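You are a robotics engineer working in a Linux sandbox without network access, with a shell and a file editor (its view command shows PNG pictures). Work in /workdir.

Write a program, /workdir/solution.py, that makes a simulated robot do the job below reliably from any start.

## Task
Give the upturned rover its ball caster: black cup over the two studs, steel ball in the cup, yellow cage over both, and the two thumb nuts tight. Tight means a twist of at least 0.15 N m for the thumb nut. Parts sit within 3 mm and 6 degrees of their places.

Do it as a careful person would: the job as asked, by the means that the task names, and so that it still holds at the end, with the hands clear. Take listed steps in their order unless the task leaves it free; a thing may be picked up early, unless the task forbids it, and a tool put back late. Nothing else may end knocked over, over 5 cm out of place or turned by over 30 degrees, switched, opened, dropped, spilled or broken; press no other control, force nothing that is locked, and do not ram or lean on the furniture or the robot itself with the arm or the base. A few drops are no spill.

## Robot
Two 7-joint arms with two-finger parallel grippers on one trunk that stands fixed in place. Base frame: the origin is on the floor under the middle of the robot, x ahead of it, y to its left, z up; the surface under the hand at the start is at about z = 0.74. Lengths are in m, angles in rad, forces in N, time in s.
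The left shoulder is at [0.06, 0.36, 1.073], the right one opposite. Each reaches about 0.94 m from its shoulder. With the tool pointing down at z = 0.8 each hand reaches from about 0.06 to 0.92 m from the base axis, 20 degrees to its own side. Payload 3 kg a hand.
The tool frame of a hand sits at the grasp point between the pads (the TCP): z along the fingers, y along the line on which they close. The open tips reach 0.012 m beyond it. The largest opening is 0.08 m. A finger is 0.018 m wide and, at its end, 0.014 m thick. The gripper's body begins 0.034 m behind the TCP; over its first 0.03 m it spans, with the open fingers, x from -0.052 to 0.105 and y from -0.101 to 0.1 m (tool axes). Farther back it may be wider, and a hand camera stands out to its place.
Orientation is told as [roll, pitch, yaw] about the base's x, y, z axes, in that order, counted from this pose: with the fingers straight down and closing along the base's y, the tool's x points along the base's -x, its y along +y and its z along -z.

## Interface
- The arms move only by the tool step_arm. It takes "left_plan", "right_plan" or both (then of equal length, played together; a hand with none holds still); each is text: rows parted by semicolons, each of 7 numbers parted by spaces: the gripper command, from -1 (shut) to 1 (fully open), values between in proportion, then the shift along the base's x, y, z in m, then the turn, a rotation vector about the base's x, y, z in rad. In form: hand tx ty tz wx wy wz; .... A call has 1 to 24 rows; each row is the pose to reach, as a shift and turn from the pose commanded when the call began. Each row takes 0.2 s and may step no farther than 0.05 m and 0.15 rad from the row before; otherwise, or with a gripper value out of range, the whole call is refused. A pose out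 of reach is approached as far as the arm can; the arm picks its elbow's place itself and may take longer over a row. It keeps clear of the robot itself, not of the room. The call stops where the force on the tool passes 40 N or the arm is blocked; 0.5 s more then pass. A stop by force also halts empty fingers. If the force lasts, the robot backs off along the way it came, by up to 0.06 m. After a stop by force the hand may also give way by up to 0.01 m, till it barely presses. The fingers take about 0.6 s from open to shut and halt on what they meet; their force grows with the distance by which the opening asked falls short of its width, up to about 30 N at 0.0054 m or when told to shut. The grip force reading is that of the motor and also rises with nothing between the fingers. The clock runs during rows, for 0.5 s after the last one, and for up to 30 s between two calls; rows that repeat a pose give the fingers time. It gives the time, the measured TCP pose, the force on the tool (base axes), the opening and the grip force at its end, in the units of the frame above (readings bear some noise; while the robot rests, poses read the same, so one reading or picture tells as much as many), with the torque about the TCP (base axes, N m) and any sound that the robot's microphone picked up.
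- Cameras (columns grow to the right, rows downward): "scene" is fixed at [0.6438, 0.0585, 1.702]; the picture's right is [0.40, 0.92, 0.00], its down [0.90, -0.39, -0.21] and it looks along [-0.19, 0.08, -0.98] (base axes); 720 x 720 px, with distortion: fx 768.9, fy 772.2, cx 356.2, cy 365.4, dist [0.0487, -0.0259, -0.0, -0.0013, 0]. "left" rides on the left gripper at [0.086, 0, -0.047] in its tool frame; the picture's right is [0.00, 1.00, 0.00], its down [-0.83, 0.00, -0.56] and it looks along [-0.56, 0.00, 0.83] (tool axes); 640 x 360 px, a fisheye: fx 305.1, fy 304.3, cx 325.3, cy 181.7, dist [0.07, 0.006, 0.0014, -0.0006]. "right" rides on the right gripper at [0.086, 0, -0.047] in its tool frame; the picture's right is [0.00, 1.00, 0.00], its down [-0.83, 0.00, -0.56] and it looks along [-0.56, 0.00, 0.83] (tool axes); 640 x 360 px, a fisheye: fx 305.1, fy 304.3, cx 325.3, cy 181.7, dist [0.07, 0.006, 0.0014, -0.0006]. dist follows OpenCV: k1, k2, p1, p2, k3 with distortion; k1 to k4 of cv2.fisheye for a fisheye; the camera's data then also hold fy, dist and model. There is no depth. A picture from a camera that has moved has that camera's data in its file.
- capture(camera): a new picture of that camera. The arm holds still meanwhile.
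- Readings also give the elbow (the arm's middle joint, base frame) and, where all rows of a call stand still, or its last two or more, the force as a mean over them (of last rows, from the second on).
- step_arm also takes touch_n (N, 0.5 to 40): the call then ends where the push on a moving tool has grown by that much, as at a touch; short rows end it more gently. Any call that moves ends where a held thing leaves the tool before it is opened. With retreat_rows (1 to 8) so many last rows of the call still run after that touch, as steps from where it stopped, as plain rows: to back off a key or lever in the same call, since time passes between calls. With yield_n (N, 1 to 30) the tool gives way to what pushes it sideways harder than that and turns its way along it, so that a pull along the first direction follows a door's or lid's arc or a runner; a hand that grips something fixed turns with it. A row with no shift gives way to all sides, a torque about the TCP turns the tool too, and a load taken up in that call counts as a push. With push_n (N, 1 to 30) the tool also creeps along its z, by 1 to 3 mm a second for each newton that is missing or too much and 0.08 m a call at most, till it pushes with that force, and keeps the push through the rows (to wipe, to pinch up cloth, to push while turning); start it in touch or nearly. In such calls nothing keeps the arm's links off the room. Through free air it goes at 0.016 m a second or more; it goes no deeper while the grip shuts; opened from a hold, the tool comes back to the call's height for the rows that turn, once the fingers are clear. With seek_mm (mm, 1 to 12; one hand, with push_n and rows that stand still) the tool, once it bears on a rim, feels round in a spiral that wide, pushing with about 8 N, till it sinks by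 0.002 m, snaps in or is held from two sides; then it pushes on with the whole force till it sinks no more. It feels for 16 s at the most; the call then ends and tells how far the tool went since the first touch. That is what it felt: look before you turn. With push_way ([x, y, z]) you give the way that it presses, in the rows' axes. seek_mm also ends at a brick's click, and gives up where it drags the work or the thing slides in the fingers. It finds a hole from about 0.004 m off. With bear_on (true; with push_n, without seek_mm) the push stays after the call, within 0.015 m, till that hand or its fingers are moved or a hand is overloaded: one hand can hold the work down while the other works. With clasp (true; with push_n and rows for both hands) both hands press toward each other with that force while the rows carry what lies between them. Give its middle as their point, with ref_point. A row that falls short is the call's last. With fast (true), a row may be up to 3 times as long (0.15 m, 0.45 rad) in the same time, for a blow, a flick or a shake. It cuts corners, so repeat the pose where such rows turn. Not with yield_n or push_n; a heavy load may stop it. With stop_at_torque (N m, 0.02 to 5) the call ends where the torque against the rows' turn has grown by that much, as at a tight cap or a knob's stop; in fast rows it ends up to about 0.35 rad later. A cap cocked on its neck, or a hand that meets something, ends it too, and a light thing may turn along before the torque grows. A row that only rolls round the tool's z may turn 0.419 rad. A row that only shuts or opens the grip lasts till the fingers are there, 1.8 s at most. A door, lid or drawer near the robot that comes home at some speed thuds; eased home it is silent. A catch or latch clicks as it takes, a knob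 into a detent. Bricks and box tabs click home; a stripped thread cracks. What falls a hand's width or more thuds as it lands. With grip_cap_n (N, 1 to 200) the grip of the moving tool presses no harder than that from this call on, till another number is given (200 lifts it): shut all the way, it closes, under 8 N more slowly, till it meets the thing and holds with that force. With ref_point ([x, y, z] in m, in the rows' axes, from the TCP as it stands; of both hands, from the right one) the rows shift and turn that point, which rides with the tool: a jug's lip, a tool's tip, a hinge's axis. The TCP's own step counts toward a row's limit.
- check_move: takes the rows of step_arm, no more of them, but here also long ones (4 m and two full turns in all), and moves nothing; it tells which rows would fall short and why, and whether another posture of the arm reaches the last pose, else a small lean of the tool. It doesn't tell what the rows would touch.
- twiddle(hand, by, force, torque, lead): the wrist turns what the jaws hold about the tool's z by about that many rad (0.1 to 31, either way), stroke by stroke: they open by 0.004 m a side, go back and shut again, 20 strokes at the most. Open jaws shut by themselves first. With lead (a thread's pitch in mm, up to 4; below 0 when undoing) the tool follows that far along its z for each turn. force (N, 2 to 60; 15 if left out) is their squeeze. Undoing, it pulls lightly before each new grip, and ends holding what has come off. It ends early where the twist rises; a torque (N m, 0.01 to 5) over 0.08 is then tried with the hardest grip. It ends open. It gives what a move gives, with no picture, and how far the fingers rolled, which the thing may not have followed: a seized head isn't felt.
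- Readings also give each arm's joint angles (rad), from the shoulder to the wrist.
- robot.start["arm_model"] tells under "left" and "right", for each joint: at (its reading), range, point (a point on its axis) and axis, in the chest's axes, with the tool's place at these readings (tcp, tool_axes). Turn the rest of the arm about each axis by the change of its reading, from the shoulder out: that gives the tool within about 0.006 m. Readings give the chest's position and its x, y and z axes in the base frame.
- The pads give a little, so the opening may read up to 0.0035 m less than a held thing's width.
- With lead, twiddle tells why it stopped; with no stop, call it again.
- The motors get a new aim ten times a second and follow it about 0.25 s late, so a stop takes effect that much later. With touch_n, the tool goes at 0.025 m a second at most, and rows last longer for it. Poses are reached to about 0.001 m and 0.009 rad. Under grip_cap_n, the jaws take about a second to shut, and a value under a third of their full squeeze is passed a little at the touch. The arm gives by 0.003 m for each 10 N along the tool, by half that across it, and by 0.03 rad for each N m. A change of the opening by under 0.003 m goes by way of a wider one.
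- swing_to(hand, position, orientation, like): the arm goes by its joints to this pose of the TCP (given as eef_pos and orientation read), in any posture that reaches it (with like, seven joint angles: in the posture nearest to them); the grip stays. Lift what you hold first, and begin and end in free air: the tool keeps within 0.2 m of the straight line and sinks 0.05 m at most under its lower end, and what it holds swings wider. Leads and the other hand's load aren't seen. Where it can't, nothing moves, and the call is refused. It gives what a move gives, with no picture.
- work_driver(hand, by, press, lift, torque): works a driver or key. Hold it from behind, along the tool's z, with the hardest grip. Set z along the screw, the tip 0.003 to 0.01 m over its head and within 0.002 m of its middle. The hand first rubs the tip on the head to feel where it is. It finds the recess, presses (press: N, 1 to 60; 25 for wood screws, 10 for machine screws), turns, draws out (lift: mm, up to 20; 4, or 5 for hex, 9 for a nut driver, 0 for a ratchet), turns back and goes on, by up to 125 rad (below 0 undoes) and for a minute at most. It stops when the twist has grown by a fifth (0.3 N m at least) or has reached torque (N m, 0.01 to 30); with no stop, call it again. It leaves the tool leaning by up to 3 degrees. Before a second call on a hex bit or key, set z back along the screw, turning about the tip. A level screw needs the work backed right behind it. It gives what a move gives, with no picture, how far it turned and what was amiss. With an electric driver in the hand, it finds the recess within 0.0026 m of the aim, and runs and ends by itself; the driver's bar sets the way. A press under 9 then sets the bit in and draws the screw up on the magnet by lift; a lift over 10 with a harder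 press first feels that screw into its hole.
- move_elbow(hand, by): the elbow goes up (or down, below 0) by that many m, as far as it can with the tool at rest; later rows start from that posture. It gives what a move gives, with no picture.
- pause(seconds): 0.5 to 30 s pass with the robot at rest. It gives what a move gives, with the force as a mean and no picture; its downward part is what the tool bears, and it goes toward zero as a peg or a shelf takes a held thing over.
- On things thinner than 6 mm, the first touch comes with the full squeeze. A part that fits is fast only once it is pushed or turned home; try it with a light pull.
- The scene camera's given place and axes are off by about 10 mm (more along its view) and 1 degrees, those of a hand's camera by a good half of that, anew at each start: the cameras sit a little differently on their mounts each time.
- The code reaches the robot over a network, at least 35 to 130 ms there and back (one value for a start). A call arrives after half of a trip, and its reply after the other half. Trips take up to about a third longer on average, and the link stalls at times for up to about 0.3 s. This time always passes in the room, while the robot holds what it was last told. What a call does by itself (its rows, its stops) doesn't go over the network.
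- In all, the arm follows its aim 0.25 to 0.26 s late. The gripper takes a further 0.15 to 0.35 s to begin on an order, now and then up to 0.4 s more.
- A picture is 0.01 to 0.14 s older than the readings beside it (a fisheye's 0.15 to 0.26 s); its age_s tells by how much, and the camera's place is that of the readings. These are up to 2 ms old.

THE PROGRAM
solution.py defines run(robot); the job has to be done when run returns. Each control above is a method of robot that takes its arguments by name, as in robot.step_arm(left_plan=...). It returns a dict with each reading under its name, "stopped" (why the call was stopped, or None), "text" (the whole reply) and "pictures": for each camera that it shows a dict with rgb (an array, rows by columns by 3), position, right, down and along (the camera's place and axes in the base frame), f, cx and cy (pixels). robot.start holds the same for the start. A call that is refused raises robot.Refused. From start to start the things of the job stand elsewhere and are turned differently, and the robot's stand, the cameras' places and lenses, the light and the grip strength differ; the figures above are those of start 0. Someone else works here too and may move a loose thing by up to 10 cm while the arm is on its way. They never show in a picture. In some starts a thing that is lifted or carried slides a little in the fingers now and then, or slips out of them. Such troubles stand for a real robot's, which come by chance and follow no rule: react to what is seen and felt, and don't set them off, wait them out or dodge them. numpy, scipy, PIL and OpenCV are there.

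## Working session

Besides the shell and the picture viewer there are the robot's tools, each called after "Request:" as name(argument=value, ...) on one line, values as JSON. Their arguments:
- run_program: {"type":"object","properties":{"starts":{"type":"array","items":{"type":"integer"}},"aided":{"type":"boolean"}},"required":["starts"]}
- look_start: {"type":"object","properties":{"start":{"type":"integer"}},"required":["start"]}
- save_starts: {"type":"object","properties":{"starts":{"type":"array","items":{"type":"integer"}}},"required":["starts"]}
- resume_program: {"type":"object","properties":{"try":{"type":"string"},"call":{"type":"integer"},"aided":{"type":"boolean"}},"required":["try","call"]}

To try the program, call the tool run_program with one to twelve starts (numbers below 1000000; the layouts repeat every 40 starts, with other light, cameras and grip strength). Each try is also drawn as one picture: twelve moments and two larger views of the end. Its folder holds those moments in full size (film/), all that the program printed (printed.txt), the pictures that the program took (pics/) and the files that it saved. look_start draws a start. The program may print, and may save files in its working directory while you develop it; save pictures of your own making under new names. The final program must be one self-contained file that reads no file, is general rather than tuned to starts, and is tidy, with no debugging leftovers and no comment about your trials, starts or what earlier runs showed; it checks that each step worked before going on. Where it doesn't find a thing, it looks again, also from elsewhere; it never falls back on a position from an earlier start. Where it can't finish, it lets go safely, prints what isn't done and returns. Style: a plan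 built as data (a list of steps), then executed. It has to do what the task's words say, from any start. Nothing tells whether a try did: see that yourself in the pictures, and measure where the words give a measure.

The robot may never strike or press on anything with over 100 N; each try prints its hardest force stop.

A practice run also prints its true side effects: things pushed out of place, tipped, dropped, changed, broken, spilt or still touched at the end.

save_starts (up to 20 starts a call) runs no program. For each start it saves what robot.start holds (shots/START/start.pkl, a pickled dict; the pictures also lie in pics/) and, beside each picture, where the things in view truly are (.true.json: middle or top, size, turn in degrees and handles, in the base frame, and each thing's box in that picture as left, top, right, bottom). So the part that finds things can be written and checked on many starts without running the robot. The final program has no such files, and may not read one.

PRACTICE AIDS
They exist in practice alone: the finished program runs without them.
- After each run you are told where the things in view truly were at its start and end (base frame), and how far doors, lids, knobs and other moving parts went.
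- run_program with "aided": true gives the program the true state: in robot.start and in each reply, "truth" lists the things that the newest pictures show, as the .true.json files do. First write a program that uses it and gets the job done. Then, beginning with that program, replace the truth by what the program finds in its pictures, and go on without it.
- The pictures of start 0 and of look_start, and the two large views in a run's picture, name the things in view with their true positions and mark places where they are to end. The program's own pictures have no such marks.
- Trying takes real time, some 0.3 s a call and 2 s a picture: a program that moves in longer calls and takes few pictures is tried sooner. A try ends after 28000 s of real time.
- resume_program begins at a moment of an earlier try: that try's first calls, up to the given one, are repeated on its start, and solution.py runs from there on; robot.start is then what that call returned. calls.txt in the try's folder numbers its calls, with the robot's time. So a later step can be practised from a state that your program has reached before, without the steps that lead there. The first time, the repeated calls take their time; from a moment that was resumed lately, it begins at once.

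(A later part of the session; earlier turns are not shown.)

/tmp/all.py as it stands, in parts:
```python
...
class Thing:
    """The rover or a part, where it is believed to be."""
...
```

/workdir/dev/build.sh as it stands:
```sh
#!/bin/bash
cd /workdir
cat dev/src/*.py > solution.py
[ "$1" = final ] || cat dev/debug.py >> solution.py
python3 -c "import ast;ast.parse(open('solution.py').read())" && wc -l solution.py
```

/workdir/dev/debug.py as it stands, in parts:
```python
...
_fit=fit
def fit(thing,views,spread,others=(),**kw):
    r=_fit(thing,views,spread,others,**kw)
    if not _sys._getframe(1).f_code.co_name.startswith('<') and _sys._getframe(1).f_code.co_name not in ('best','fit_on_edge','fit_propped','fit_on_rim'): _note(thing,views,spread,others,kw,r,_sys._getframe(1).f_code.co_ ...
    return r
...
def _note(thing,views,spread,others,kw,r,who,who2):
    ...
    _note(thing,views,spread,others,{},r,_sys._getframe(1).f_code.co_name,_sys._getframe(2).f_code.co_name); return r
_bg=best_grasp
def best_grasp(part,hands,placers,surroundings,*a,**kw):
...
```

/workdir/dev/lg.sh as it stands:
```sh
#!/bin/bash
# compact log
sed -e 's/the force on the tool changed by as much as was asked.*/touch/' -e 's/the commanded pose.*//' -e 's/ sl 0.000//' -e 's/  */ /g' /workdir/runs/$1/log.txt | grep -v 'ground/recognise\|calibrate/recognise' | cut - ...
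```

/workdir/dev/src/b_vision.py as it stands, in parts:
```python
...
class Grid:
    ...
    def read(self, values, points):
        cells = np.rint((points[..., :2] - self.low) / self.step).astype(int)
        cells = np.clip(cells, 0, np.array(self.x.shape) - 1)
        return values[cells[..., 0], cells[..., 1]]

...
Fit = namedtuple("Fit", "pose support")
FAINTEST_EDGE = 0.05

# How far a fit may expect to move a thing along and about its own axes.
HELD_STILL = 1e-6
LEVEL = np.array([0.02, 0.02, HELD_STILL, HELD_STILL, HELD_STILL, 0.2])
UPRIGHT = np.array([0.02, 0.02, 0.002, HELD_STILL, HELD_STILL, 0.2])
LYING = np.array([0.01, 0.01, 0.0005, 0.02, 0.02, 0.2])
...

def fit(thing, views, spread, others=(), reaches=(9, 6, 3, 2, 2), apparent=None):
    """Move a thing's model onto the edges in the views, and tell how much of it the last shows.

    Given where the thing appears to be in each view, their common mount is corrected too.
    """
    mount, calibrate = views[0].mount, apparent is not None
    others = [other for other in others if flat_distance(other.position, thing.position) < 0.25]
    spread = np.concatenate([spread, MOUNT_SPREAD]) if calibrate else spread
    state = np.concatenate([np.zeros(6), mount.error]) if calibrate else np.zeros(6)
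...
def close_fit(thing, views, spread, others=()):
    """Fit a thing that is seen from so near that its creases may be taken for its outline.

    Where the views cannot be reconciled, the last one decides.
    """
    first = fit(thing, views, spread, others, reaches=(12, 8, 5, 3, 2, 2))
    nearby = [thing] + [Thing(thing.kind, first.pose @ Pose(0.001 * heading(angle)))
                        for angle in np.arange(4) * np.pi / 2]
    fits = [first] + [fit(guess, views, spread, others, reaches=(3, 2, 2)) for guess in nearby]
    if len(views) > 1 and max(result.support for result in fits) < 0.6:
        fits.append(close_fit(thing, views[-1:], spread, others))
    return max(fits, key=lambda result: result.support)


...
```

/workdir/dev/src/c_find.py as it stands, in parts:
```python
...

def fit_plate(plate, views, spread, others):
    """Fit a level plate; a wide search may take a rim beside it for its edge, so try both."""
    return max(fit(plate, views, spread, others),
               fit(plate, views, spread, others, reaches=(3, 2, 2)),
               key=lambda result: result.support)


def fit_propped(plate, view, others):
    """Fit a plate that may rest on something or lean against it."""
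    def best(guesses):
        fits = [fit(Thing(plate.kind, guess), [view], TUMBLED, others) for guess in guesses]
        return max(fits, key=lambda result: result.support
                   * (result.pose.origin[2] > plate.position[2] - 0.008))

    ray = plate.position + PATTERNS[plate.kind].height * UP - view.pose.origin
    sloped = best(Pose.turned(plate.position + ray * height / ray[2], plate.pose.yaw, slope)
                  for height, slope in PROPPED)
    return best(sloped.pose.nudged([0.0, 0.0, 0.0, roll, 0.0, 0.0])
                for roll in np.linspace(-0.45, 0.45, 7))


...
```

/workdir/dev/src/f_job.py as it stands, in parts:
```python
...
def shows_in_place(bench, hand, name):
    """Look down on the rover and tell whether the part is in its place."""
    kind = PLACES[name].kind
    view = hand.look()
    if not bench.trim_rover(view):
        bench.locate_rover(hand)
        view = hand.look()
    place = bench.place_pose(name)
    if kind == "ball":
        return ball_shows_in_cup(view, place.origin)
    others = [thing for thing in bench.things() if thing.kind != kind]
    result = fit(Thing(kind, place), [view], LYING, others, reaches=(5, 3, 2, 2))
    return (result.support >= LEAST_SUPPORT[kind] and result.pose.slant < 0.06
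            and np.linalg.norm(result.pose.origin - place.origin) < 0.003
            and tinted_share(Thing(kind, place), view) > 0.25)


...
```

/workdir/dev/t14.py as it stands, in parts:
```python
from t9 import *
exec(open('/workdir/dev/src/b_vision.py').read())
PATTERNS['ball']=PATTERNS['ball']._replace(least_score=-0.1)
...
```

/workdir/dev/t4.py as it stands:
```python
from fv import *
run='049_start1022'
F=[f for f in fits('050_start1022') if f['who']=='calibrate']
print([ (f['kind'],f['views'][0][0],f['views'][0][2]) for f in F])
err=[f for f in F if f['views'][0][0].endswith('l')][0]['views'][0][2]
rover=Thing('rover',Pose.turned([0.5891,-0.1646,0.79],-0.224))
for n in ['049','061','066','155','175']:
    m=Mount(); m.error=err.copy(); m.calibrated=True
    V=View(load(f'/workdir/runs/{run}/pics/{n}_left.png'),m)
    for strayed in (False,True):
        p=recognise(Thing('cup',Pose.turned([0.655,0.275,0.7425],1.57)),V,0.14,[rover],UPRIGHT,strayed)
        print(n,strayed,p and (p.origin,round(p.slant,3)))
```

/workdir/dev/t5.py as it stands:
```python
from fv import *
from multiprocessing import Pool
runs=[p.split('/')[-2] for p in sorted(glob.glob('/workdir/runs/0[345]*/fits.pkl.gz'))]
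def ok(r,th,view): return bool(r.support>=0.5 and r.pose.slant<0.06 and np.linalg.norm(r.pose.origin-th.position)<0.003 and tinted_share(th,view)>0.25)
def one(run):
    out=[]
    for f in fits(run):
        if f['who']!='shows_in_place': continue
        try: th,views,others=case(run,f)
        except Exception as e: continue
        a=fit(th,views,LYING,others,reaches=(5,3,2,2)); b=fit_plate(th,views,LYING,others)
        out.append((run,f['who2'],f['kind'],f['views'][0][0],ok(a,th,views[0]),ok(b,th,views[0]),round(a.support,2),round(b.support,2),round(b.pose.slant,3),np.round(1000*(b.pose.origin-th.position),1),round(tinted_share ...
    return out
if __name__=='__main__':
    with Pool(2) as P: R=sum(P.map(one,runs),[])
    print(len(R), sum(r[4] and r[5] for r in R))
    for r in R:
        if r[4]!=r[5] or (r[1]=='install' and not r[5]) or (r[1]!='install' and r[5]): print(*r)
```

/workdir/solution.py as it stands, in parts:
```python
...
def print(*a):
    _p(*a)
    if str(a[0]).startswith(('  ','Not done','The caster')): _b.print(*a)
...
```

```bash
cd /workdir/dev; python3 - <<'E'
p='src/c_find.py'
s=open(p).read()
old=s[s.index('def fit_plate('):s.index('def fit_propped(')]
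new='''def fit_plate(plate, views, spread, others, reaches=WIDE_SEARCH):
    """Fit a level plate; a wide search may take a rim beside it for its edge, so try both."""
    return max((fit(plate, views, spread, others, search) for search in (reaches, NARROW_SEARCH)),
               key=lambda result: result.support)


'''
s=s.replace(old,new); open(p,'w').write(s)
p='src/b_vision.py'
s=open(p).read()
def sub(a,b):
    global s
    assert s.count(a)==1,a
    s=s.replace(a,b)
sub('FAINTEST_EDGE = 0.05\n','''FAINTEST_EDGE = 0.05

# How many pixels from the model a fit looks for edges, round by round.
WIDE_SEARCH, NARROW_SEARCH = (9, 6, 3, 2, 2), (3, 2, 2)
''')
sub('reaches=(9, 6, 3, 2, 2), apparent','reaches=WIDE_SEARCH, apparent')
sub('others, reaches=(3, 2, 2)) for guess','others, NARROW_SEARCH) for guess')
open(p,'w').write(s)
p='src/f_job.py'
s=open(p).read()
sub('result = fit(Thing(kind, place), [view], LYING, others, reaches=(5, 3, 2, 2))','result = fit_plate(Thing(kind, place), [view], LYING, others, reaches=(5, 3, 2, 2))')
open(p,'w').write(s)
# the logging wrapper has to pass the search on
p='debug.py'
s=open(p).read()
sub('''def fit(thing,views,spread,others=(),**kw):
    r=_fit(thing,views,spread,others,**kw)''','''def fit(thing,views,spread,others=(),*a,**kw):
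    r=_fit(thing,views,spread,others,*a,**kw)''')
sub('''_bg=best_grasp''','''_fp=fit_plate
def fit_plate(thing,views,spread,others,**kw):
    r=_fp(thing,views,spread,others,**kw)
    _note(thing,views,spread,others,{},r,_sys._getframe(1).f_code.co_name,_sys._getframe(2).f_code.co_name); return r
_bg=best_grasp''')
open(p,'w').write(s)
E
sed -i 's/b=fit_plate(th,views,LYING,others)/b=fit_plate(th,views,LYING,others,reaches=(5,3,2,2))/' t5.py; timeout 500 python3 t5.py; python3 t4.py | tail -10
```

```text
234 215
041_start147 install cup 268r False True 0.73 0.88 0.002 [ 0.8  0.5 -0.3] 0.82
041_start147 fell_into_place cup 274r True True 0.85 0.85 0.014 [ 1.2 -0.5 -0.1] 0.95
045_start187 install cage 345r False True 0.51 0.98 0.001 [ 0.8 -0.2 -0.2] 0.76
045_start187 fell_into_place cage 357l True True 0.95 0.95 0.005 [1.1 0.3 0.9] 0.92
051_start1062 install cup 112l False True 0.66 0.84 0.004 [ 0.6 -0.5 -0.7] 0.94
051_start1062 fell_into_place cup 118l True True 0.67 0.67 0.003 [ 1.4 -0.3 -0.2] 0.94
049 False (array([0.6506, 0.2693, 0.7454]), 0.0)
049 True (array([0.6506, 0.2693, 0.7454]), 0.0)
061 False (array([0.6504, 0.2692, 0.7459]), 0.0)
061 True (array([0.6504, 0.2692, 0.7459]), 0.0)
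066 False (array([0.6507, 0.2694, 0.744 ]), 0.0)
066 True (array([0.6507, 0.2694, 0.744 ]), 0.0)
155 False (array([0.6504, 0.2692, 0.7456]), 0.0)
155 True (array([0.6504, 0.2692, 0.7456]), 0.0)
175 False (array([0.6463, 0.2694, 0.7456]), 0.0)
175 True (array([0.6463, 0.2694, 0.7456]), 0.0)
```

```bash
cd /workdir; dev/build.sh final; cp -r dev/src dev/src_bak_051; md5sum solution.py; awk 'length>100' solution.py | wc -l; grep -n -i -E 'truth|pickle|open\(|_spy|imwrite|debug|trial|start [0-9]' solution.py; python3 -m pyflakes solution.py 2>&1 | head; python3 - <<'E'
import ast,re
s=open('/workdir/solution.py').read()
t=ast.parse(s)
names=set()
for n in t.body:
    if isinstance(n,(ast.FunctionDef,ast.ClassDef)): names.add(n.name)
    if isinstance(n,ast.Assign):
        for x in ast.walk(n.targets[0]):
            if isinstance(x,ast.Name): names.add(x.id)
print('unused:',[n for n in names if len(re.findall(r'\b'+n+r'\b',s))<2])
E
diff dev/final_049.py solution.py
```

```text
2107 solution.py
23bfbc055dfc2f99c90a84256e74e1dc  solution.py
0
python3.13: No module named pyflakes
unused: []
402a403,405
> # How many pixels from the model a fit looks for edges, round by round.
> WIDE_SEARCH, NARROW_SEARCH = (9, 6, 3, 2, 2), (3, 2, 2)
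> 
460c463
< def fit(thing, views, spread, others=(), reaches=(9, 6, 3, 2, 2), apparent=None):
---
> def fit(thing, views, spread, others=(), reaches=WIDE_SEARCH, apparent=None):
507c510
<     fits = [first] + [fit(guess, views, spread, others, reaches=(3, 2, 2)) for guess in nearby]
---
>     fits = [first] + [fit(guess, views, spread, others, NARROW_SEARCH) for guess in nearby]
738a742,747
> def fit_plate(plate, views, spread, others, reaches=WIDE_SEARCH):
>     """Fit a level plate; a wide search may take a rim beside it for its edge, so try both."""
>     return max((fit(plate, views, spread, others, search) for search in (reaches, NARROW_SEARCH)),
>                key=lambda result: result.support)
> 
> 
836c845
<         result = fit(guess, [view], spread, others)
---
>         result = (fit_plate if thing.kind in PLATES else fit)(guess, [view], spread, others)
1882c1891
<     result = fit(Thing(kind, place), [view], LYING, others, reaches=(5, 3, 2, 2))
---
>     result = fit_plate(Thing(kind, place), [view], LYING, others, reaches=(5, 3, 2, 2))
```

Request:
run_program(starts=[1035,1036,1037,1038,1039,1040,1041,1042,1043,1044,1045,1046])

```text
start 1035: the program ran to its end; ended at 595 s after 342 calls; force stops 0; side effects: none; picture: runs/052_start1035/film.png
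truly, at the start (base frame, m): upturned rover middle [0.649, -0.071, 0.787], turned 148.0 degrees; caster cup middle [0.654, 0.242, 0.757], turned 89.0 degrees; steel ball middle [0.769, 0.329, 0.753], turned 69.0 degrees; caster cage middle [0.598, 0.3, 0.763], turned -90.0 degrees; thumb nut middle [0.753, 0.159, 0.746], turned -45.0 degrees; thumb nut middle [0.516, 0.165, 0.746], turned -104.0 degrees; caster parts board middle [0.64, 0.26, 0.745], turned -90.0 degrees; eject button middle [0.791, 0.571, 1.014], slid to -0.0 (shut 0.0, open 0.002); fifteen-hole beam middle [0.828, 0.334, 0.749], turned -88.0 degrees; memory stick middle [0.784, 0.434, 0.744], turned -70.0 degrees; forty-tooth gear middle [0.83, 0.179, 0.747], turned -126.0 degrees; model wheel middle [0.844, -0.1, 0.755], turned -58.0 degrees; eleven-hole beam middle [0.856, 0.34, 0.749], turned -91.0 degrees; nine-hole beam middle [0.81, -0.26, 0.745], turned -28.0 degrees; disc tray middle [0.858, 0.632, 1.036], slid to 0.0 (shut 0.0, open 0.14); beams tray middle [0.87, 0.34, 0.76], turned -90.0 degrees
truly, at the end (base frame, m): upturned rover middle [0.65, -0.071, 0.787], turned 147.0 degrees; caster cup middle [0.68, -0.025, 0.802], turned -33.0 degrees; steel ball middle [0.68, -0.025, 0.822], turned -23.0 degrees; caster cage middle [0.68, -0.024, 0.814], turned -33.0 degrees; thumb nut middle [0.724, -0.053, 0.808], turned -96.0 degrees; thumb nut middle [0.637, 0.004, 0.808], turned -160.0 degrees
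truly, parts that move: eject button slides from 0 (shut) to 2 (open) mm: -0 at the start, -0 to -0 on the way, -0 at the end; disc tray slides from 0 (shut) to 140 (open) mm: 0 at the start, 0 to 0 on the way, 0 at the end; main mouse second button slides from 0 (shut) to 1 (open) mm: -0 at the start, -0 to -0 on the way, -0 at the end; main mouse wheel turns from 0 (shut) to 360 (open) degrees: -0 at the start, -0 to -0 on the way, -0 at the end; main mouse main button slides from 0 (shut) to 1 (open) mm: -0 at the start, -0 to -0 on the way, -0 at the end
find the rover and the parts
put the cup over the studs
put the ball in the cup
put the cage over both
put the first nut on its stud
tighten the first nut
  the first nut holds against 0.25 N m, 0.1 mm above the cage
put the second nut on its stud
tighten the second nut
  the second nut holds against 0.24 N m, 0.0 mm above the cage
let go
leave the rover where it stood
take the hands away
The caster is fitted and both nuts are tight.

start 1036: the program ran to its end; ended at 604 s after 348 calls; force stops 0; side effects: none; picture: runs/052_start1036/film.png
truly, at the start (base frame, m): upturned rover middle [0.656, -0.082, 0.787], turned -2.0 degrees; caster cup middle [0.688, 0.3, 0.757], turned -90.0 degrees; steel ball middle [0.658, 0.07, 0.753], turned -87.0 degrees; caster cage middle [0.609, 0.279, 0.763], turned 92.0 degrees; thumb nut middle [0.756, 0.185, 0.746], turned -113.0 degrees; thumb nut middle [0.531, 0.334, 0.746], turned -80.0 degrees; nine-hole beam middle [0.81, -0.26, 0.745], turned -28.0 degrees; caster parts board middle [0.64, 0.26, 0.745], turned -90.0 degrees; thirty-six-tooth gear middle [0.84, -0.34, 0.743], turned -90.0 degrees; model wheel middle [0.844, -0.1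, 0.755], turned -58.0 degrees; model wheel middle [0.896, -0.16, 0.755], turned -62.0 degrees; wheels tray middle [0.87, -0.1, 0.76], turned -90.0 degrees; generator crank middle [0.913, -0.5, 0.823], turned to -0.0 degrees (shut 0.0, open 360.0)
truly, at the end (base frame, m): upturned rover middle [0.65, -0.086, 0.787], turned -6.0 degrees; caster cup middle [0.645, -0.142, 0.802], turned -5.0 degrees; steel ball middle [0.645, -0.142, 0.822], turned -4.0 degrees; caster cage middle [0.645, -0.142, 0.814], turned 175.0 degrees; thumb nut middle [0.593, -0.136, 0.808], turned -134.0 degrees; thumb nut middle [0.696, -0.147, 0.808], turned -102.0 degrees
truly, parts that move: generator crank turns from 0 (shut) to 360 (open) degrees: -0 at the start, -0 to -0 on the way, -0 at the end; main mouse second button slides from 0 (shut) to 1 (open) mm: -0 at the start, -0 to -0 on the way, -0 at the end; main mouse wheel turns from 0 (shut) to 360 (open) degrees: -0 at the start, -0 to -0 on the way, -0 at the end; main mouse main button slides from 0 (shut) to 1 (open) mm: -0 at the start, -0 to -0 on the way, -0 at the end
find the rover and the parts
put the cup over the studs
put the ball in the cup
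put the cage over both
put the first nut on its stud
tighten the first nut
  the first nut holds against 0.29 N m, 0.2 mm above the cage
put the second nut on its stud
tighten the second nut
  the second nut holds against 0.36 N m, 0.0 mm above the cage
let go
leave the rover where it stood
take the hands away
The caster is fitted and both nuts are tight.

start 1037: the program ran to its end; ended at 608 s after 344 calls; force stops 0; side effects: none; picture: runs/052_start1037/film.png
truly, at the start (base frame, m): upturned rover middle [0.647, -0.088, 0.787], turned -87.0 degrees; caster cup middle [0.793, -0.104, 0.752], turned -104.0 degrees; steel ball middle [0.696, 0.117, 0.758], turned -84.0 degrees; caster cage middle [0.648, 0.25, 0.763], turned -90.0 degrees; thumb nut middle [0.752, 0.259, 0.751], turned 135.0 degrees; thumb nut middle [0.571, 0.184, 0.746], turned 49.0 degrees; caster parts board middle [0.69, 0.21, 0.745], turned -90.0 degrees; model wheel middle [0.894, -0.15, 0.755], turned -58.0 degrees; wheels tray middle [0.92, -0.15, 0.76], turned -90.0 degrees; nine-hole beam middle [0.86, -0.31, 0.745], turned -28.0 degrees; thirty-six-tooth gear middle [0.88, 0.011, 0.747], turned -78.0 degrees; model wheel middle [0.946, -0.21, 0.755], turned -62.0 degrees; model wheel middle [0.946, -0.09, 0.755], turned -52.0 degrees; memory stick middle [0.834, 0.384, 0.744], turned -70.0 degrees; main mouse middle [0.716, 0.574, 0.761], turned -48.0 degrees
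truly, at the end (base frame, m): upturned rover middle [0.645, -0.087, 0.787], turned -87.0 degrees; caster cup middle [0.589, -0.09, 0.802], turned 93.0 degrees; steel ball middle [0.589, -0.09, 0.822], turned -37.0 degrees; caster cage middle [0.589, -0.09, 0.814], turned -86.0 degrees; thumb nut middle [0.592, -0.142, 0.808], turned 24.0 degrees; thumb nut middle [0.586, -0.038, 0.808], turned -58.0 degrees
truly, parts that move: main mouse second button slides from 0 (shut) to 1 (open) mm: -0 at the start, -0 to -0 on the way, -0 at the end; main mouse wheel turns from 0 (shut) to 360 (open) degrees: -0 at the start, -0 to -0 on the way, -0 at the end; main mouse main button slides from 0 (shut) to 1 (open) mm: -0 at the start, -0 to -0 on the way, -0 at the end
find the rover and the parts
put the cup over the studs
put the ball in the cup
put the cage over both
  the cage is not where it was
put the first nut on its stud
tighten the first nut
  the first nut holds against 0.33 N m, -0.0 mm above the cage
put the second nut on its stud
tighten the second nut
  the second nut holds against 0.39 N m, 0.1 mm above the cage
let go
leave the rover where it stood
take the hands away
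The caster is fitted and both nuts are tight.

start 1038: the program ran to its end; ended at 678 s after 381 calls; force stops 0; side effects: none; picture: runs/052_start1038/film.png
truly, at the start (base frame, m): upturned rover middle [0.703, -0.03, 0.787], turned -3.0 degrees; caster cup middle [0.767, 0.351, 0.757], turned -88.0 degrees; steel ball middle [0.585, 0.157, 0.753], turned -65.0 degrees; caster cage middle [0.678, 0.347, 0.763], turned -88.0 degrees; thumb nut middle [0.786, 0.104, 0.746], turned -103.0 degrees; thumb nut middle [0.638, 0.128, 0.746], turned -67.0 degrees; nine-hole beam middle [0.86, -0.21, 0.745], turned -28.0 degrees; caster parts board middle [0.721, 0.309, 0.745], turned -88.0 degrees; model wheel middle [0.894, -0.05, 0.755], turned -58.0 degrees; thirty-six-tooth gear middle [0.89, -0.29, 0.743], turned -90.0 degrees; wheels tray middle [0.92, -0.05, 0.76], turned -90.0 degrees; model wheel middle [0.946, -0.11, 0.755], turned -62.0 degrees; model wheel middle [0.946, 0.01, 0.755], turned -52.0 degrees
truly, at the end (base frame, m): upturned rover middle [0.698, -0.036, 0.787], turned -6.0 degrees; caster cup middle [0.692, -0.092, 0.802], turned 174.0 degrees; steel ball middle [0.692, -0.092, 0.822], turned -58.0 degrees; caster cage middle [0.692, -0.092, 0.814], turned -6.0 degrees; thumb nut middle [0.743, -0.097, 0.808], turned -117.0 degrees; thumb nut middle [0.64, -0.086, 0.808], turned -32.0 degrees
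truly, parts that move: main mouse second button slides from 0 (shut) to 1 (open) mm: -0 at the start, -0 to -0 on the way, -0 at the end; main mouse wheel turns from 0 (shut) to 360 (open) degrees: -0 at the start, -0 to -0 on the way, -0 at the end; main mouse main button slides from 0 (shut) to 1 (open) mm: -0 at the start, -0 to -0 on the way, -0 at the end; generator crank turns from 0 (shut) to 360 (open) degrees: -0 at the start, -0 to -0 on the way, -0 at the end
find the rover and the parts
put the cup over the studs
  the cup is not where it was
put the ball in the cup
put the cage over both
put the first nut on its stud
tighten the first nut
  the first nut holds against 0.25 N m, -0.0 mm above the cage
put the second nut on its stud
tighten the second nut
  the second nut holds against 0.35 N m, 0.0 mm above the cage
let go
leave the rover where it stood
take the hands away
The caster is fitted and both nuts are tight.

start 1039: the program ran to its end; ended at 896 s after 507 calls; force stops 0; side effects: none; picture: runs/052_start1039/film.png
truly, at the start (base frame, m): upturned rover middle [0.768, -0.104, 0.787], turned 86.0 degrees; caster cup middle [0.771, 0.328, 0.757], turned -94.0 degrees; steel ball middle [0.859, 0.302, 0.753], turned 42.0 degrees; caster cage middle [0.681, 0.334, 0.763], turned -94.0 degrees; thumb nut middle [0.753, 0.107, 0.746], turned 6.0 degrees; thumb nut middle [0.718, 0.048, 0.746], turned 45.0 degrees; caster parts board middle [0.721, 0.291, 0.745], turned -94.0 degrees
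truly, at the end (base frame, m): upturned rover middle [0.749, -0.121, 0.787], turned 96.0 degrees; caster cup middle [0.805, -0.115, 0.802], turned -84.0 degrees; steel ball middle [0.805, -0.115, 0.822], turned 166.0 degrees; caster cage middle [0.805, -0.115, 0.814], turned 96.0 degrees; thumb nut middle [0.81, -0.167, 0.808], turned 37.0 degrees; thumb nut middle [0.799, -0.064, 0.808], turned 16.0 degrees
truly, parts that move: generator crank turns from 0 (shut) to 360 (open) degrees: -0 at the start, -0 to -0 on the way, -0 at the end; main mouse second button slides from 0 (shut) to 1 (open) mm: -0 at the start, -0 to -0 on the way, -0 at the end; main mouse wheel turns from 0 (shut) to 360 (open) degrees: -0 at the start, -0 to -0 on the way, -0 at the end; main mouse main button slides from 0 (shut) to 1 (open) mm: -0 at the start, -0 to -0 on the way, -0 at the end; tower power button slides from 0 (shut) to 2 (open) mm: -0 at the start, -0 to -0 on the way, -0 at the end
find the rover and the parts
put the cup over the studs
  the cup is not where it was
put the ball in the cup
put the cage over both
put the first nut on its stud
tighten the first nut
  the first nut holds against 0.29 N m, 0.1 mm above the cage
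put the second nut on its stud
tighten the second nut
  the second nut holds against 0.29 N m, 0.1 mm above the cage
let go
leave the rover where it stood
take the hands away
The caster is fitted and both nuts are tight.

start 1040: the program ran to its end; ended at 542 s after 320 calls; force stops 0; side effects: none; picture: runs/052_start1040/film.png
truly, at the start (base frame, m): upturned rover middle [0.606, 0.011, 0.787], turned -80.0 degrees; caster cup middle [0.638, 0.35, 0.757], turned -90.0 degrees; steel ball middle [0.719, 0.167, 0.753], turned -3.0 degrees; caster cage middle [0.548, 0.35, 0.763], turned -90.0 degrees; thumb nut middle [0.483, 0.361, 0.746], turned -106.0 degrees; thumb nut middle [0.524, 0.154, 0.746], turned -86.0 degrees; caster parts board middle [0.59, 0.31, 0.745], turned -90.0 degrees; eject button middle [0.741, 0.621, 1.014], slid to -0.0 (shut 0.0, open 0.002)
truly, at the end (base frame, m): upturned rover middle [0.603, 0.014, 0.787], turned -82.0 degrees; caster cup middle [0.547, 0.005, 0.802], turned -81.0 degrees; steel ball middle [0.547, 0.005, 0.822], turned 5.0 degrees; caster cage middle [0.547, 0.005, 0.814], turned -81.0 degrees; thumb nut middle [0.555, -0.046, 0.808], turned 149.0 degrees; thumb nut middle [0.54, 0.057, 0.808], turned -98.0 degrees; caster parts board middle [0.59, 0.31, 0.745], turned -90.0 degrees
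truly, parts that move: eject button slides from 0 (shut) to 2 (open) mm: -0 at the start, -0 to -0 on the way, -0 at the end; main mouse second button slides from 0 (shut) to 1 (open) mm: -0 at the start, -0 to -0 on the way, -0 at the end; main mouse wheel turns from 0 (shut) to 360 (open) degrees: -0 at the start, -0 to -0 on the way, -0 at the end; main mouse main button slides from 0 (shut) to 1 (open) mm: -0 at the start, -0 to -0 on the way, -0 at the end
find the rover and the parts
put the cup over the studs
put the ball in the cup
  the hand touched something beside the ball; choosing another grasp
put the cage over both
put the first nut on its stud
tighten the first nut
  the first nut holds against 0.26 N m, 0.2 mm above the cage
put the second nut on its stud
tighten the second nut
  the second nut holds against 0.25 N m, 0.0 mm above the cage
let go
leave the rover where it stood
take the hands away
The caster is fitted and both nuts are tight.

start 1041: the program ran to its end; ended at 600 s after 338 calls; force stops 0; side effects: none; picture: runs/052_start1041/film.png
truly, at the start (base frame, m): upturned rover middle [0.653, -0.093, 0.787], turned -93.0 degrees; caster cup middle [0.705, 0.344, 0.757], turned -88.0 degrees; steel ball middle [0.662, 0.205, 0.758], turned -69.0 degrees; caster cage middle [0.615, 0.342, 0.763], turned -88.0 degrees; thumb nut middle [0.53, 0.355, 0.746], turned -179.0 degrees; thumb nut middle [0.754, 0.111, 0.746], turned 133.0 degrees; caster parts board middle [0.658, 0.303, 0.745], turned -88.0 degrees; forty-tooth gear middle [0.83, 0.229, 0.747], turned -126.0 degrees; fifteen-hole beam middle [0.828, 0.384, 0.749], turned -88.0 degrees; twenty-four-tooth gear middle [0.83, 0.17, 0.747], turned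 -50.0 degrees; eject button middle [0.791, 0.621, 1.014], slid to -0.0 (shut 0.0, open 0.002); memory stick middle [0.784, 0.484, 0.744], turned -70.0 degrees
truly, at the end (base frame, m): upturned rover middle [0.651, -0.093, 0.787], turned -93.0 degrees; caster cup middle [0.594, -0.091, 0.802], turned 87.0 degrees; steel ball middle [0.594, -0.091, 0.822], turned -10.0 degrees; caster cage middle [0.594, -0.091, 0.814], turned 87.0 degrees; thumb nut middle [0.592, -0.142, 0.808], turned 71.0 degrees; thumb nut middle [0.597, -0.038, 0.808], turned 49.0 degrees
truly, parts that move: eject button slides from 0 (shut) to 2 (open) mm: -0 at the start, -0 to -0 on the way, -0 at the end; generator crank turns from 0 (shut) to 360 (open) degrees: -0 at the start, -0 to -0 on the way, -0 at the end; top drawer slides from 0 (shut) to 380 (open) mm: 0 at the start, 0 to 0 on the way, 0 at the end; generator pinion turns from 0 (shut) to 360 (open) degrees: 0 at the start, 0 to 0 on the way, 0 at the end; main mouse second button slides from 0 (shut) to 1 (open) mm: -0 at the start, -0 to -0 on the way, -0 at the end; main mouse wheel turns from 0 (shut) to 360 (open) degrees: -0 at the start, -0 to -0 on the way, -0 at the end; main mouse main button slides from 0 (shut) to 1 (open) mm: -0 at the start, -0 to -0 on the way, -0 at the end
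find the rover and the parts
put the cup over the studs
  the cup slipped out
put the ball in the cup
put the cage over both
put the first nut on its stud
tighten the first nut
  the first nut holds against 0.37 N m, -0.0 mm above the cage
put the second nut on its stud
tighten the second nut
  the second nut holds against 0.25 N m, 0.2 mm above the cage
let go
leave the rover where it stood
take the hands away
The caster is fitted and both nuts are tight.

start 1042: the program ran to its end; ended at 569 s after 332 calls; force stops 0; side effects: none; picture: runs/052_start1042/film.png
truly, at the start (base frame, m): upturned rover middle [0.643, -0.072, 0.787], turned -99.0 degrees; caster cup middle [0.688, 0.25, 0.757], turned -90.0 degrees; steel ball middle [0.526, 0.075, 0.753], turned 59.0 degrees; caster cage middle [0.598, 0.25, 0.763], turned -90.0 degrees; thumb nut middle [0.773, 0.298, 0.746], turned -99.0 degrees; thumb nut middle [0.764, 0.248, 0.746], turned -174.0 degrees; caster parts board middle [0.64, 0.21, 0.745], turned -90.0 degrees; model wheel middle [0.844, -0.15, 0.755], turned -58.0 degrees; thirty-six-tooth gear middle [0.83, 0.011, 0.747], turned -78.0 degrees
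truly, at the end (base frame, m): upturned rover middle [0.64, -0.071, 0.787], turned -99.0 degrees; caster cup middle [0.585, -0.063, 0.802], turned 81.0 degrees; steel ball middle [0.585, -0.063, 0.822], turned 51.0 degrees; caster cage middle [0.584, -0.063, 0.814], turned -99.0 degrees; thumb nut middle [0.577, -0.113, 0.808], turned 110.0 degrees; thumb nut middle [0.593, -0.011, 0.808], turned 38.0 degrees
truly, parts that move: main mouse second button slides from 0 (shut) to 1 (open) mm: -0 at the start, -0 to -0 on the way, -0 at the end; main mouse wheel turns from 0 (shut) to 360 (open) degrees: -0 at the start, -0 to -0 on the way, -0 at the end; main mouse main button slides from 0 (shut) to 1 (open) mm: -0 at the start, -0 to -0 on the way, -0 at the end; tower power button slides from 0 (shut) to 2 (open) mm: -0 at the start, -0 to -0 on the way, -0 at the end
find the rover and the parts
put the cup over the studs
put the ball in the cup
put the cage over both
  the cage is not where it was
put the first nut on its stud
tighten the first nut
  the first nut holds against 0.27 N m, -0.0 mm above the cage
put the second nut on its stud
tighten the second nut
  the second nut holds against 0.27 N m, 0.1 mm above the cage
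let go
leave the rover where it stood
take the hands away
The caster is fitted and both nuts are tight.

start 1043: the program ran to its end; ended at 588 s after 352 calls; force stops 0; side effects: none; picture: runs/052_start1043/film.png
truly, at the start (base frame, m): upturned rover middle [0.603, -0.108, 0.787], turned -163.0 degrees; caster cup middle [0.638, 0.2, 0.757], turned -90.0 degrees; steel ball middle [0.536, 0.102, 0.758], turned 52.0 degrees; caster cage middle [0.548, 0.2, 0.763], turned -90.0 degrees; thumb nut middle [0.71, 0.22, 0.746], turned -135.0 degrees; thumb nut middle [0.471, 0.093, 0.746], turned -44.0 degrees; disc tray middle [0.808, 0.532, 1.036], slid to 0.0 (shut 0.0, open 0.14); programming lead plug middle [0.732, 0.569, 0.968], turned -90.0 degrees; caster parts board middle [0.59, 0.16, 0.745], turned -90.0 degrees; tower power button middle [0.741, 0.53, 0.854], slid to -0.0 (shut 0.0, open 0.002); model wheel middle [0.794, -0.2, 0.755], turned -58.0 degrees; memory stick middle [0.734, 0.334, 0.744], turned -70.0 degrees; nine-hole beam middle [0.76, -0.36, 0.745], turned -28.0 degrees; wheels tray middle [0.82, -0.2, 0.76], turned -90.0 degrees; fifteen-hole beam middle [0.778, 0.234, 0.749], turned -88.0 degrees; main mouse middle [0.616, 0.524, 0.761], turned -48.0 degrees
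truly, at the end (base frame, m): upturned rover middle [0.603, -0.104, 0.787], turned -164.0 degrees; caster cup middle [0.588, -0.05, 0.802], turned 16.0 degrees; steel ball middle [0.588, -0.05, 0.822], turned 12.0 degrees; caster cage middle [0.588, -0.05, 0.814], turned -164.0 degrees; thumb nut middle [0.538, -0.064, 0.808], turned 67.0 degrees; thumb nut middle [0.638, -0.036, 0.808], turned 132.0 degrees; main mouse middle [0.616, 0.524, 0.761], turned -48.0 degrees; hard mouse pad middle [0.587, 0.543, 0.741], turned -87.0 degrees; main mouse second button middle [0.646, 0.531, 0.767], slid to -0.0 (shut 0.0, open 0.001); tower power button middle [0.741, 0.53, 0.854], slid to -0.0 (shut 0.0, open 0.002)
truly, parts that move: disc tray slides from 0 (shut) to 140 (open) mm: 0 at the start, 0 to 0 on the way, 0 at the end; tower power button slides from 0 (shut) to 2 (open) mm: -0 at the start, -0 to -0 on the way, -0 at the end; main mouse main button slides from 0 (shut) to 1 (open) mm: -0 at the start, -0 to -0 on the way, -0 at the end; main mouse wheel turns from 0 (shut) to 360 (open) degrees: -0 at the start, -0 to -0 on the way, -0 at the end; main mouse second button slides from 0 (shut) to 1 (open) mm: -0 at the start, -0 to -0 on the way, -0 at the end
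find the rover and the parts
put the cup over the studs
put the ball in the cup
put the cage over both
put the first nut on its stud
tighten the first nut
  the first nut holds against 0.27 N m, -0.2 mm above the cage
put the second nut on its stud
tighten the second nut
  the second nut holds against 0.27 N m, 0.2 mm above the cage
let go
leave the rover where it stood
take the hands away
The caster is fitted and both nuts are tight.

start 1044: the program ran to its end; ended at 664 s after 364 calls; force stops 0; side effects: none; picture: runs/052_start1044/film.png
truly, at the start (base frame, m): upturned rover middle [0.566, -0.069, 0.787], turned 6.0 degrees; caster cup middle [0.663, 0.218, 0.757], turned -90.0 degrees; steel ball middle [0.713, -0.054, 0.753], turned 79.0 degrees; caster cage middle [0.562, 0.182, 0.763], turned -83.0 degrees; thumb nut middle [0.622, 0.062, 0.751], turned 60.0 degrees; thumb nut middle [0.49, 0.077, 0.746], turned -109.0 degrees; eject button middle [0.741, 0.521, 1.014], slid to -0.0 (shut 0.0, open 0.002); caster parts board middle [0.615, 0.178, 0.745], turned -90.0 degrees; fifteen-hole beam middle [0.778, 0.284, 0.749], turned -88.0 degrees; memory stick middle [0.734, 0.384, 0.744], turned -70.0 degrees; eleven-hole beam middle [0.806, 0.29, 0.749], turned -91.0 degrees; beams tray middle [0.82, 0.29, 0.76], turned -90.0 degrees; forty-tooth gear middle [0.78, 0.129, 0.747], turned -126.0 degrees; nine-hole beam middle [0.76, -0.31, 0.745], turned -28.0 degrees; thirteen-hole beam middle [0.834, 0.299, 0.749], turned -91.0 degrees; disc tray middle [0.808, 0.582, 1.036], slid to 0.0 (shut 0.0, open 0.14)
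truly, at the end (base frame, m): upturned rover middle [0.562, -0.07, 0.787], turned 4.0 degrees; caster cup middle [0.567, -0.126, 0.802], turned 4.0 degrees; steel ball middle [0.567, -0.126, 0.822], turned 52.0 degrees; caster cage middle [0.567, -0.126, 0.814], turned -176.0 degrees; thumb nut middle [0.618, -0.122, 0.808], turned -52.0 degrees; thumb nut middle [0.515, -0.13, 0.808], turned -62.0 degrees; main mouse middle [0.616, 0.574, 0.761], turned -48.0 degrees; hard mouse pad middle [0.587, 0.593, 0.741], turned -87.0 degrees; main mouse second button middle [0.646, 0.581, 0.767], slid to -0.0 (shut 0.0, open 0.001)
truly, parts that move: eject button slides from 0 (shut) to 2 (open) mm: -0 at the start, -0 to -0 on the way, -0 at the end; disc tray slides from 0 (shut) to 140 (open) mm: 0 at the start, 0 to 0 on the way, 0 at the end; main mouse main button slides from 0 (shut) to 1 (open) mm: -0 at the start, -0 to -0 on the way, -0 at the end; main mouse wheel turns from 0 (shut) to 360 (open) degrees: -0 at the start, -0 to -0 on the way, -0 at the end; main mouse second button slides from 0 (shut) to 1 (open) mm: -0 at the start, -0 to -0 on the way, -0 at the end
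find the rover and the parts
put the cup over the studs
put the ball in the cup
put the cage over both
put the first nut on its stud
tighten the first nut
  the first nut holds against 0.30 N m, 0.0 mm above the cage
put the second nut on its stud
tighten the second nut
  the second nut holds against 0.29 N m, 0.0 mm above the cage
let go
leave the rover where it stood
take the hands away
The caster is fitted and both nuts are tight.

start 1045: the program ran to its end; ended at 744 s after 440 calls; force stops 0; side effects: none; picture: runs/052_start1045/film.png
truly, at the start (base frame, m): upturned rover middle [0.668, -0.159, 0.787], turned 85.0 degrees; caster cup middle [0.688, 0.25, 0.757], turned -90.0 degrees; steel ball middle [0.691, 0.014, 0.753], turned -169.0 degrees; caster cage middle [0.598, 0.25, 0.763], turned -90.0 degrees; thumb nut middle [0.76, 0.236, 0.746], turned 138.0 degrees; thumb nut middle [0.52, 0.314, 0.746], turned -19.0 degrees; caster parts board middle [0.64, 0.21, 0.745], turned -90.0 degrees; eject button middle [0.791, 0.521, 1.014], slid to -0.0 (shut 0.0, open 0.002)
truly, at the end (base frame, m): upturned rover middle [0.666, -0.159, 0.787], turned 84.0 degrees; caster cup middle [0.722, -0.165, 0.802], turned 84.0 degrees; steel ball middle [0.722, -0.165, 0.822], turned 139.0 degrees; caster cage middle [0.722, -0.165, 0.814], turned 84.0 degrees; thumb nut middle [0.716, -0.217, 0.808], turned 85.0 degrees; thumb nut middle [0.727, -0.114, 0.808], turned -80.0 degrees
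truly, parts that move: eject button slides from 0 (shut) to 2 (open) mm: -0 at the start, -0 to -0 on the way, -0 at the end; generator crank turns from 0 (shut) to 360 (open) degrees: -0 at the start, -0 to -0 on the way, -0 at the end; main mouse second button slides from 0 (shut) to 1 (open) mm: -0 at the start, -0 to -0 on the way, -0 at the end; main mouse wheel turns from 0 (shut) to 360 (open) degrees: -0 at the start, -0 to -0 on the way, -0 at the end; main mouse main button slides from 0 (shut) to 1 (open) mm: -0 at the start, -0 to -0 on the way, -0 at the end
find the rover and the parts
put the cup over the studs
put the ball in the cup
put the cage over both
put the first nut on its stud
tighten the first nut
  the first nut holds against 0.28 N m, -0.1 mm above the cage
put the second nut on its stud
tighten the second nut
  the second nut holds against 0.29 N m, 0.0 mm above the cage
let go
leave the rover where it stood
take the hands away
The caster is fitted and both nuts are tight.

start 1046: the program ran to its end; ended at 243 s after 168 calls; force stops 0; side effects: none; picture: runs/052_start1046/film.png
truly, at the start (base frame, m): upturned rover middle [0.807, -0.08, 0.787], turned 8.0 degrees; caster cup middle [0.836, 0.307, 0.757], turned -91.0 degrees; steel ball middle [0.744, 0.073, 0.753], turned 114.0 degrees; caster cage middle [0.746, 0.309, 0.763], turned -91.0 degrees; thumb nut middle [0.915, 0.296, 0.746], turned -133.0 degrees; thumb nut middle [0.734, 0.206, 0.751], turned 18.0 degrees; caster parts board middle [0.787, 0.268, 0.745], turned -91.0 degrees
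truly, at the end (base frame, m): upturned rover middle [0.799, -0.079, 0.787], turned 8.0 degrees; caster cup middle [0.836, 0.307, 0.757], turned -91.0 degrees; steel ball middle [0.744, 0.073, 0.753], turned 114.0 degrees; caster cage middle [0.746, 0.309, 0.763], turned -91.0 degrees; thumb nut middle [0.915, 0.296, 0.746], turned -133.0 degrees; thumb nut middle [0.734, 0.206, 0.751], turned 18.0 degrees
truly, parts that move: main mouse second button slides from 0 (shut) to 1 (open) mm: -0 at the start, -0 to -0 on the way, -0 at the end; main mouse wheel turns from 0 (shut) to 360 (open) degrees: -0 at the start, -0 to -0 on the way, -0 at the end; main mouse main button slides from 0 (shut) to 1 (open) mm: -0 at the start, -0 to -0 on the way, -0 at the end; tower power button slides from 0 (shut) to 2 (open) mm: -0 at the start, -0 to -0 on the way, -0 at the end
find the rover and the parts
put the cup over the studs
  no hand can bring the cup to the rover
  no hand can bring the cup to the rover
  no hand can bring the cup to the rover
  no hand can bring the cup to the rover
  no hand can bring the cup to the rover
  no hand can bring the cup to the rover
  no hand can bring the cup to the rover
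  no hand can bring the cup to the rover
  no hand can bring the cup to the rover
  no hand can bring the cup to the rover
let go
leave the rover where it stood
take the hands away
Not done: put the cup over the studs; put the ball in the cup; put the cage over both; put the first nut on its stud; tighten the first nut; put the second nut on its stud; tighten the second nut
```

View /workdir/runs/052_start1046/film.png

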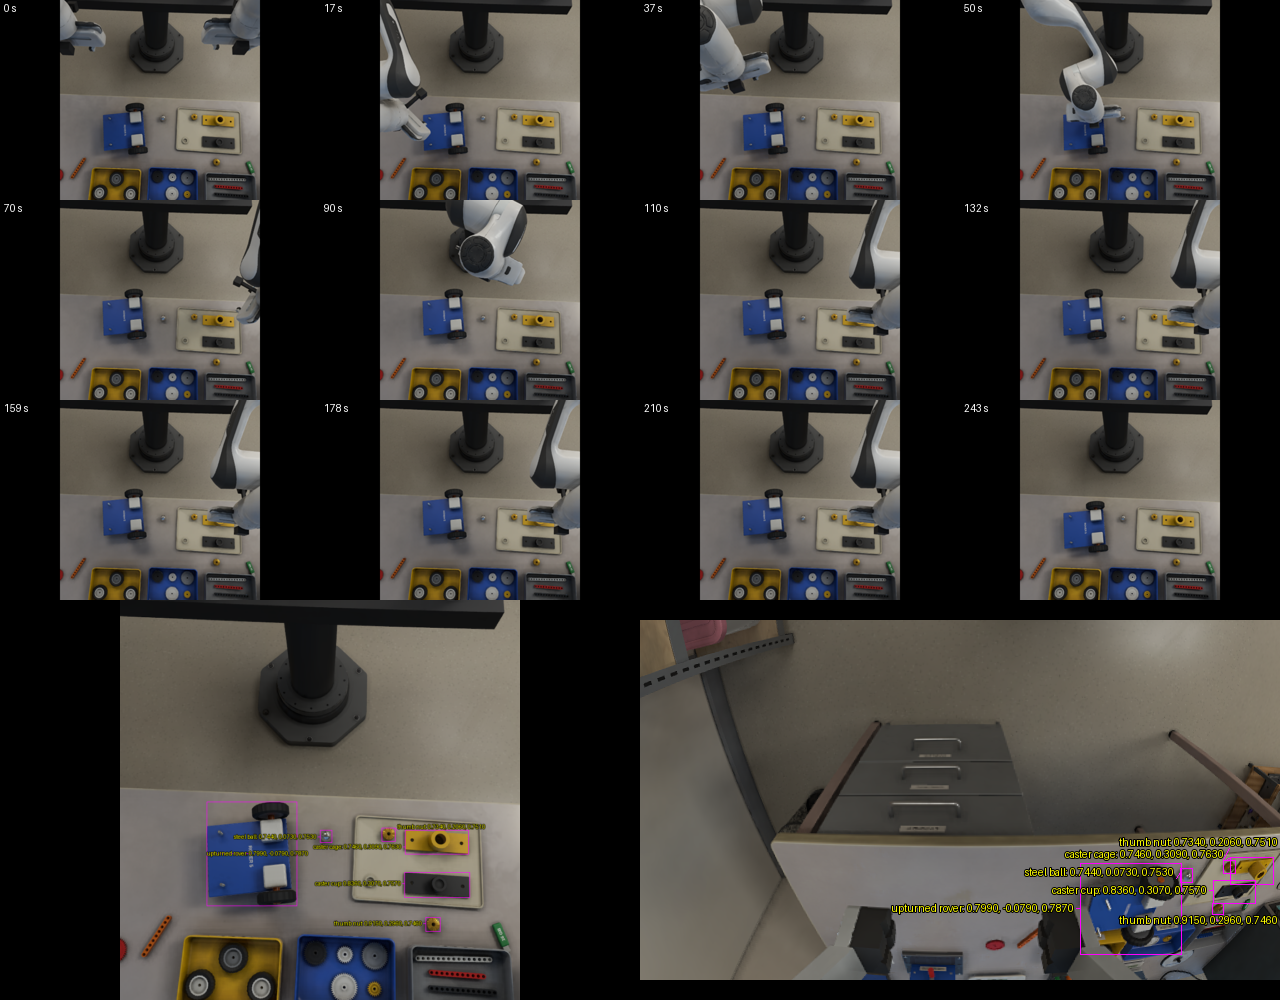

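```bash
cd /workdir; cp solution.py dev/final_052.py; ls -d runs/*_start{6,46,126,166,286} 2>/dev/null; for r in 044_start166 048_start286; do echo $r; dev/lg.sh $r 160 | grep -E 'grasp #|set down|rover shift|^put|^tight|not|recognise cup' | head -24; done; ls runs/052_start1046/pics | grep png | tr '\n' ' '
```

```text
runs/011_start46
runs/012_start6
runs/014_start6
runs/033_start126
runs/044_start166
runs/048_start286
044_start166
put the cup over the studs
 rover shift [-0.06 -0.04 0. ]
 fit recognise/recognise cup ['080l'] sup 0.94 at [0.837 0.3076 0.7443] yaw 1.546 moved [-0.3 0.9 1.8]
 grasp #55 cup left cost 4.4 crowd 0.0 yaw -1.60 lean -0.00 direct False
 set down at [0.6859 0.045 0.7625]
 fit recognise/recognise cup ['123r'] sup 0.89 at [0.6845 0.0451 0.7388] yaw 1.575 moved [ 2.5 3.9 -3.7]
 grasp #78 cup right cost 3.0 crowd 1.3 yaw -1.04 lean -0.00 direct True
put the ball in the cup
 grasp #105 ball right cost 1.4 crowd 0.8 yaw 1.05 lean -0.20 direct True
put the cage over both
 grasp #133 cage left cost 4.1 crowd 0.0 yaw -1.60 lean 0.00 direct False
 set down at [0.7351 0.0539 0.7655]
 grasp #156 cage right cost 4.1 crowd 0.9 yaw 1.31 lean -0.00 direct True
put the first nut on its stud
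 grasp #185 nut left cost 5.1 crowd 1.2 yaw -0.79 lean -0.00 direct False
 set down at [0.7227 0.0451 0.7565]
 grasp #208 nut right cost 1.5 crowd 0.9 yaw -1.05 lean -0.00 direct True
tighten the first nut
put the second nut on its stud
 grasp #312 nut left cost 8.6 crowd 2.9 yaw 2.88 lean 0.55 direct False
 set down at [0.7204 0.0569 0.7603]
 the nut is not where it was
 grasp #330 nut left cost 8.1 crowd 2.4 yaw 3.14 lean 0.55 direct False
 set down at [0.7203 0.0589 0.7603]
048_start286
put the cup over the studs
 rover shift [-0.05 -0.03 0. ]
 fit recognise/recognise cup ['085l'] sup 0.95 at [0.8359 0.3073 0.7442] yaw 1.549 moved [0.6 0.8 1.7]
 grasp #55 cup left cost 4.3 crowd 0.0 yaw -1.59 lean -0.00 direct False
 set down at [0.6856 0.0533 0.7625]
 fit recognise/recognise cup ['127r'] sup 0.93 at [0.6858 0.0515 0.7392] yaw 1.573 moved [ 2.9 3.9 -3.3]
 grasp #78 cup right cost 3.0 crowd 1.0 yaw -0.78 lean -0.00 direct True
put the ball in the cup
 grasp #107 ball right cost 0.9 crowd 0.3 yaw 0.00 lean -0.20 direct True
put the cage over both
 grasp #131 cage left cost 4.1 crowd 0.0 yaw -1.59 lean -0.00 direct False
 set down at [0.7347 0.0543 0.7655]
 the cage is not where it was
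 grasp #147 cage left cost 4.1 crowd 0.0 yaw -1.67 lean -0.00 direct False
 set down at [0.7138 0.0558 0.7655]
 grasp #170 cage right cost 0.9 crowd 0.6 yaw -1.04 lean -0.00 direct True
put the first nut on its stud
 grasp #196 nut left cost 4.6 crowd 0.6 yaw 0.79 lean -0.00 direct False
 set down at [0.7143 0.0615 0.7565]
 grasp #219 nut right cost 1.6 crowd 1.1 yaw -1.04 lean -0.00 direct True
tighten the first nut
put the second nut on its stud
 grasp #334 nut left cost 8.9 crowd 3.2 yaw 3.14 lean 0.55 direct False
 set down at [0.7018 0.0756 0.7603]
000_left.png 000_right.png 000_scene.png 003_scene.png 007_right.png 011_right.png 014_right.png 018_right.png 022_right.png 025_right.png 029_right.png 032_right.png 044_right.png 049_left.png 053_left.png 057_left.png 060_left.png 064_left.png 067_left.png 071_left.png 075_left.png 079_left.png 083_left.png 086_left.png 091_left.png 095_left.png 098_left.png 103_left.png 106_left.png 110_left.png 114_left.png 118_left.png 121_left.png 126_left.png 129_left.png 133_left.png 137_left.png 141_left.png 144_left.png 150_left.png 153_left.png 156_left.png 161_left.png 164_left.png 168_left.png 172_left.png 175_left.png 179_left.png 186_right.png 196_right.png 
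```

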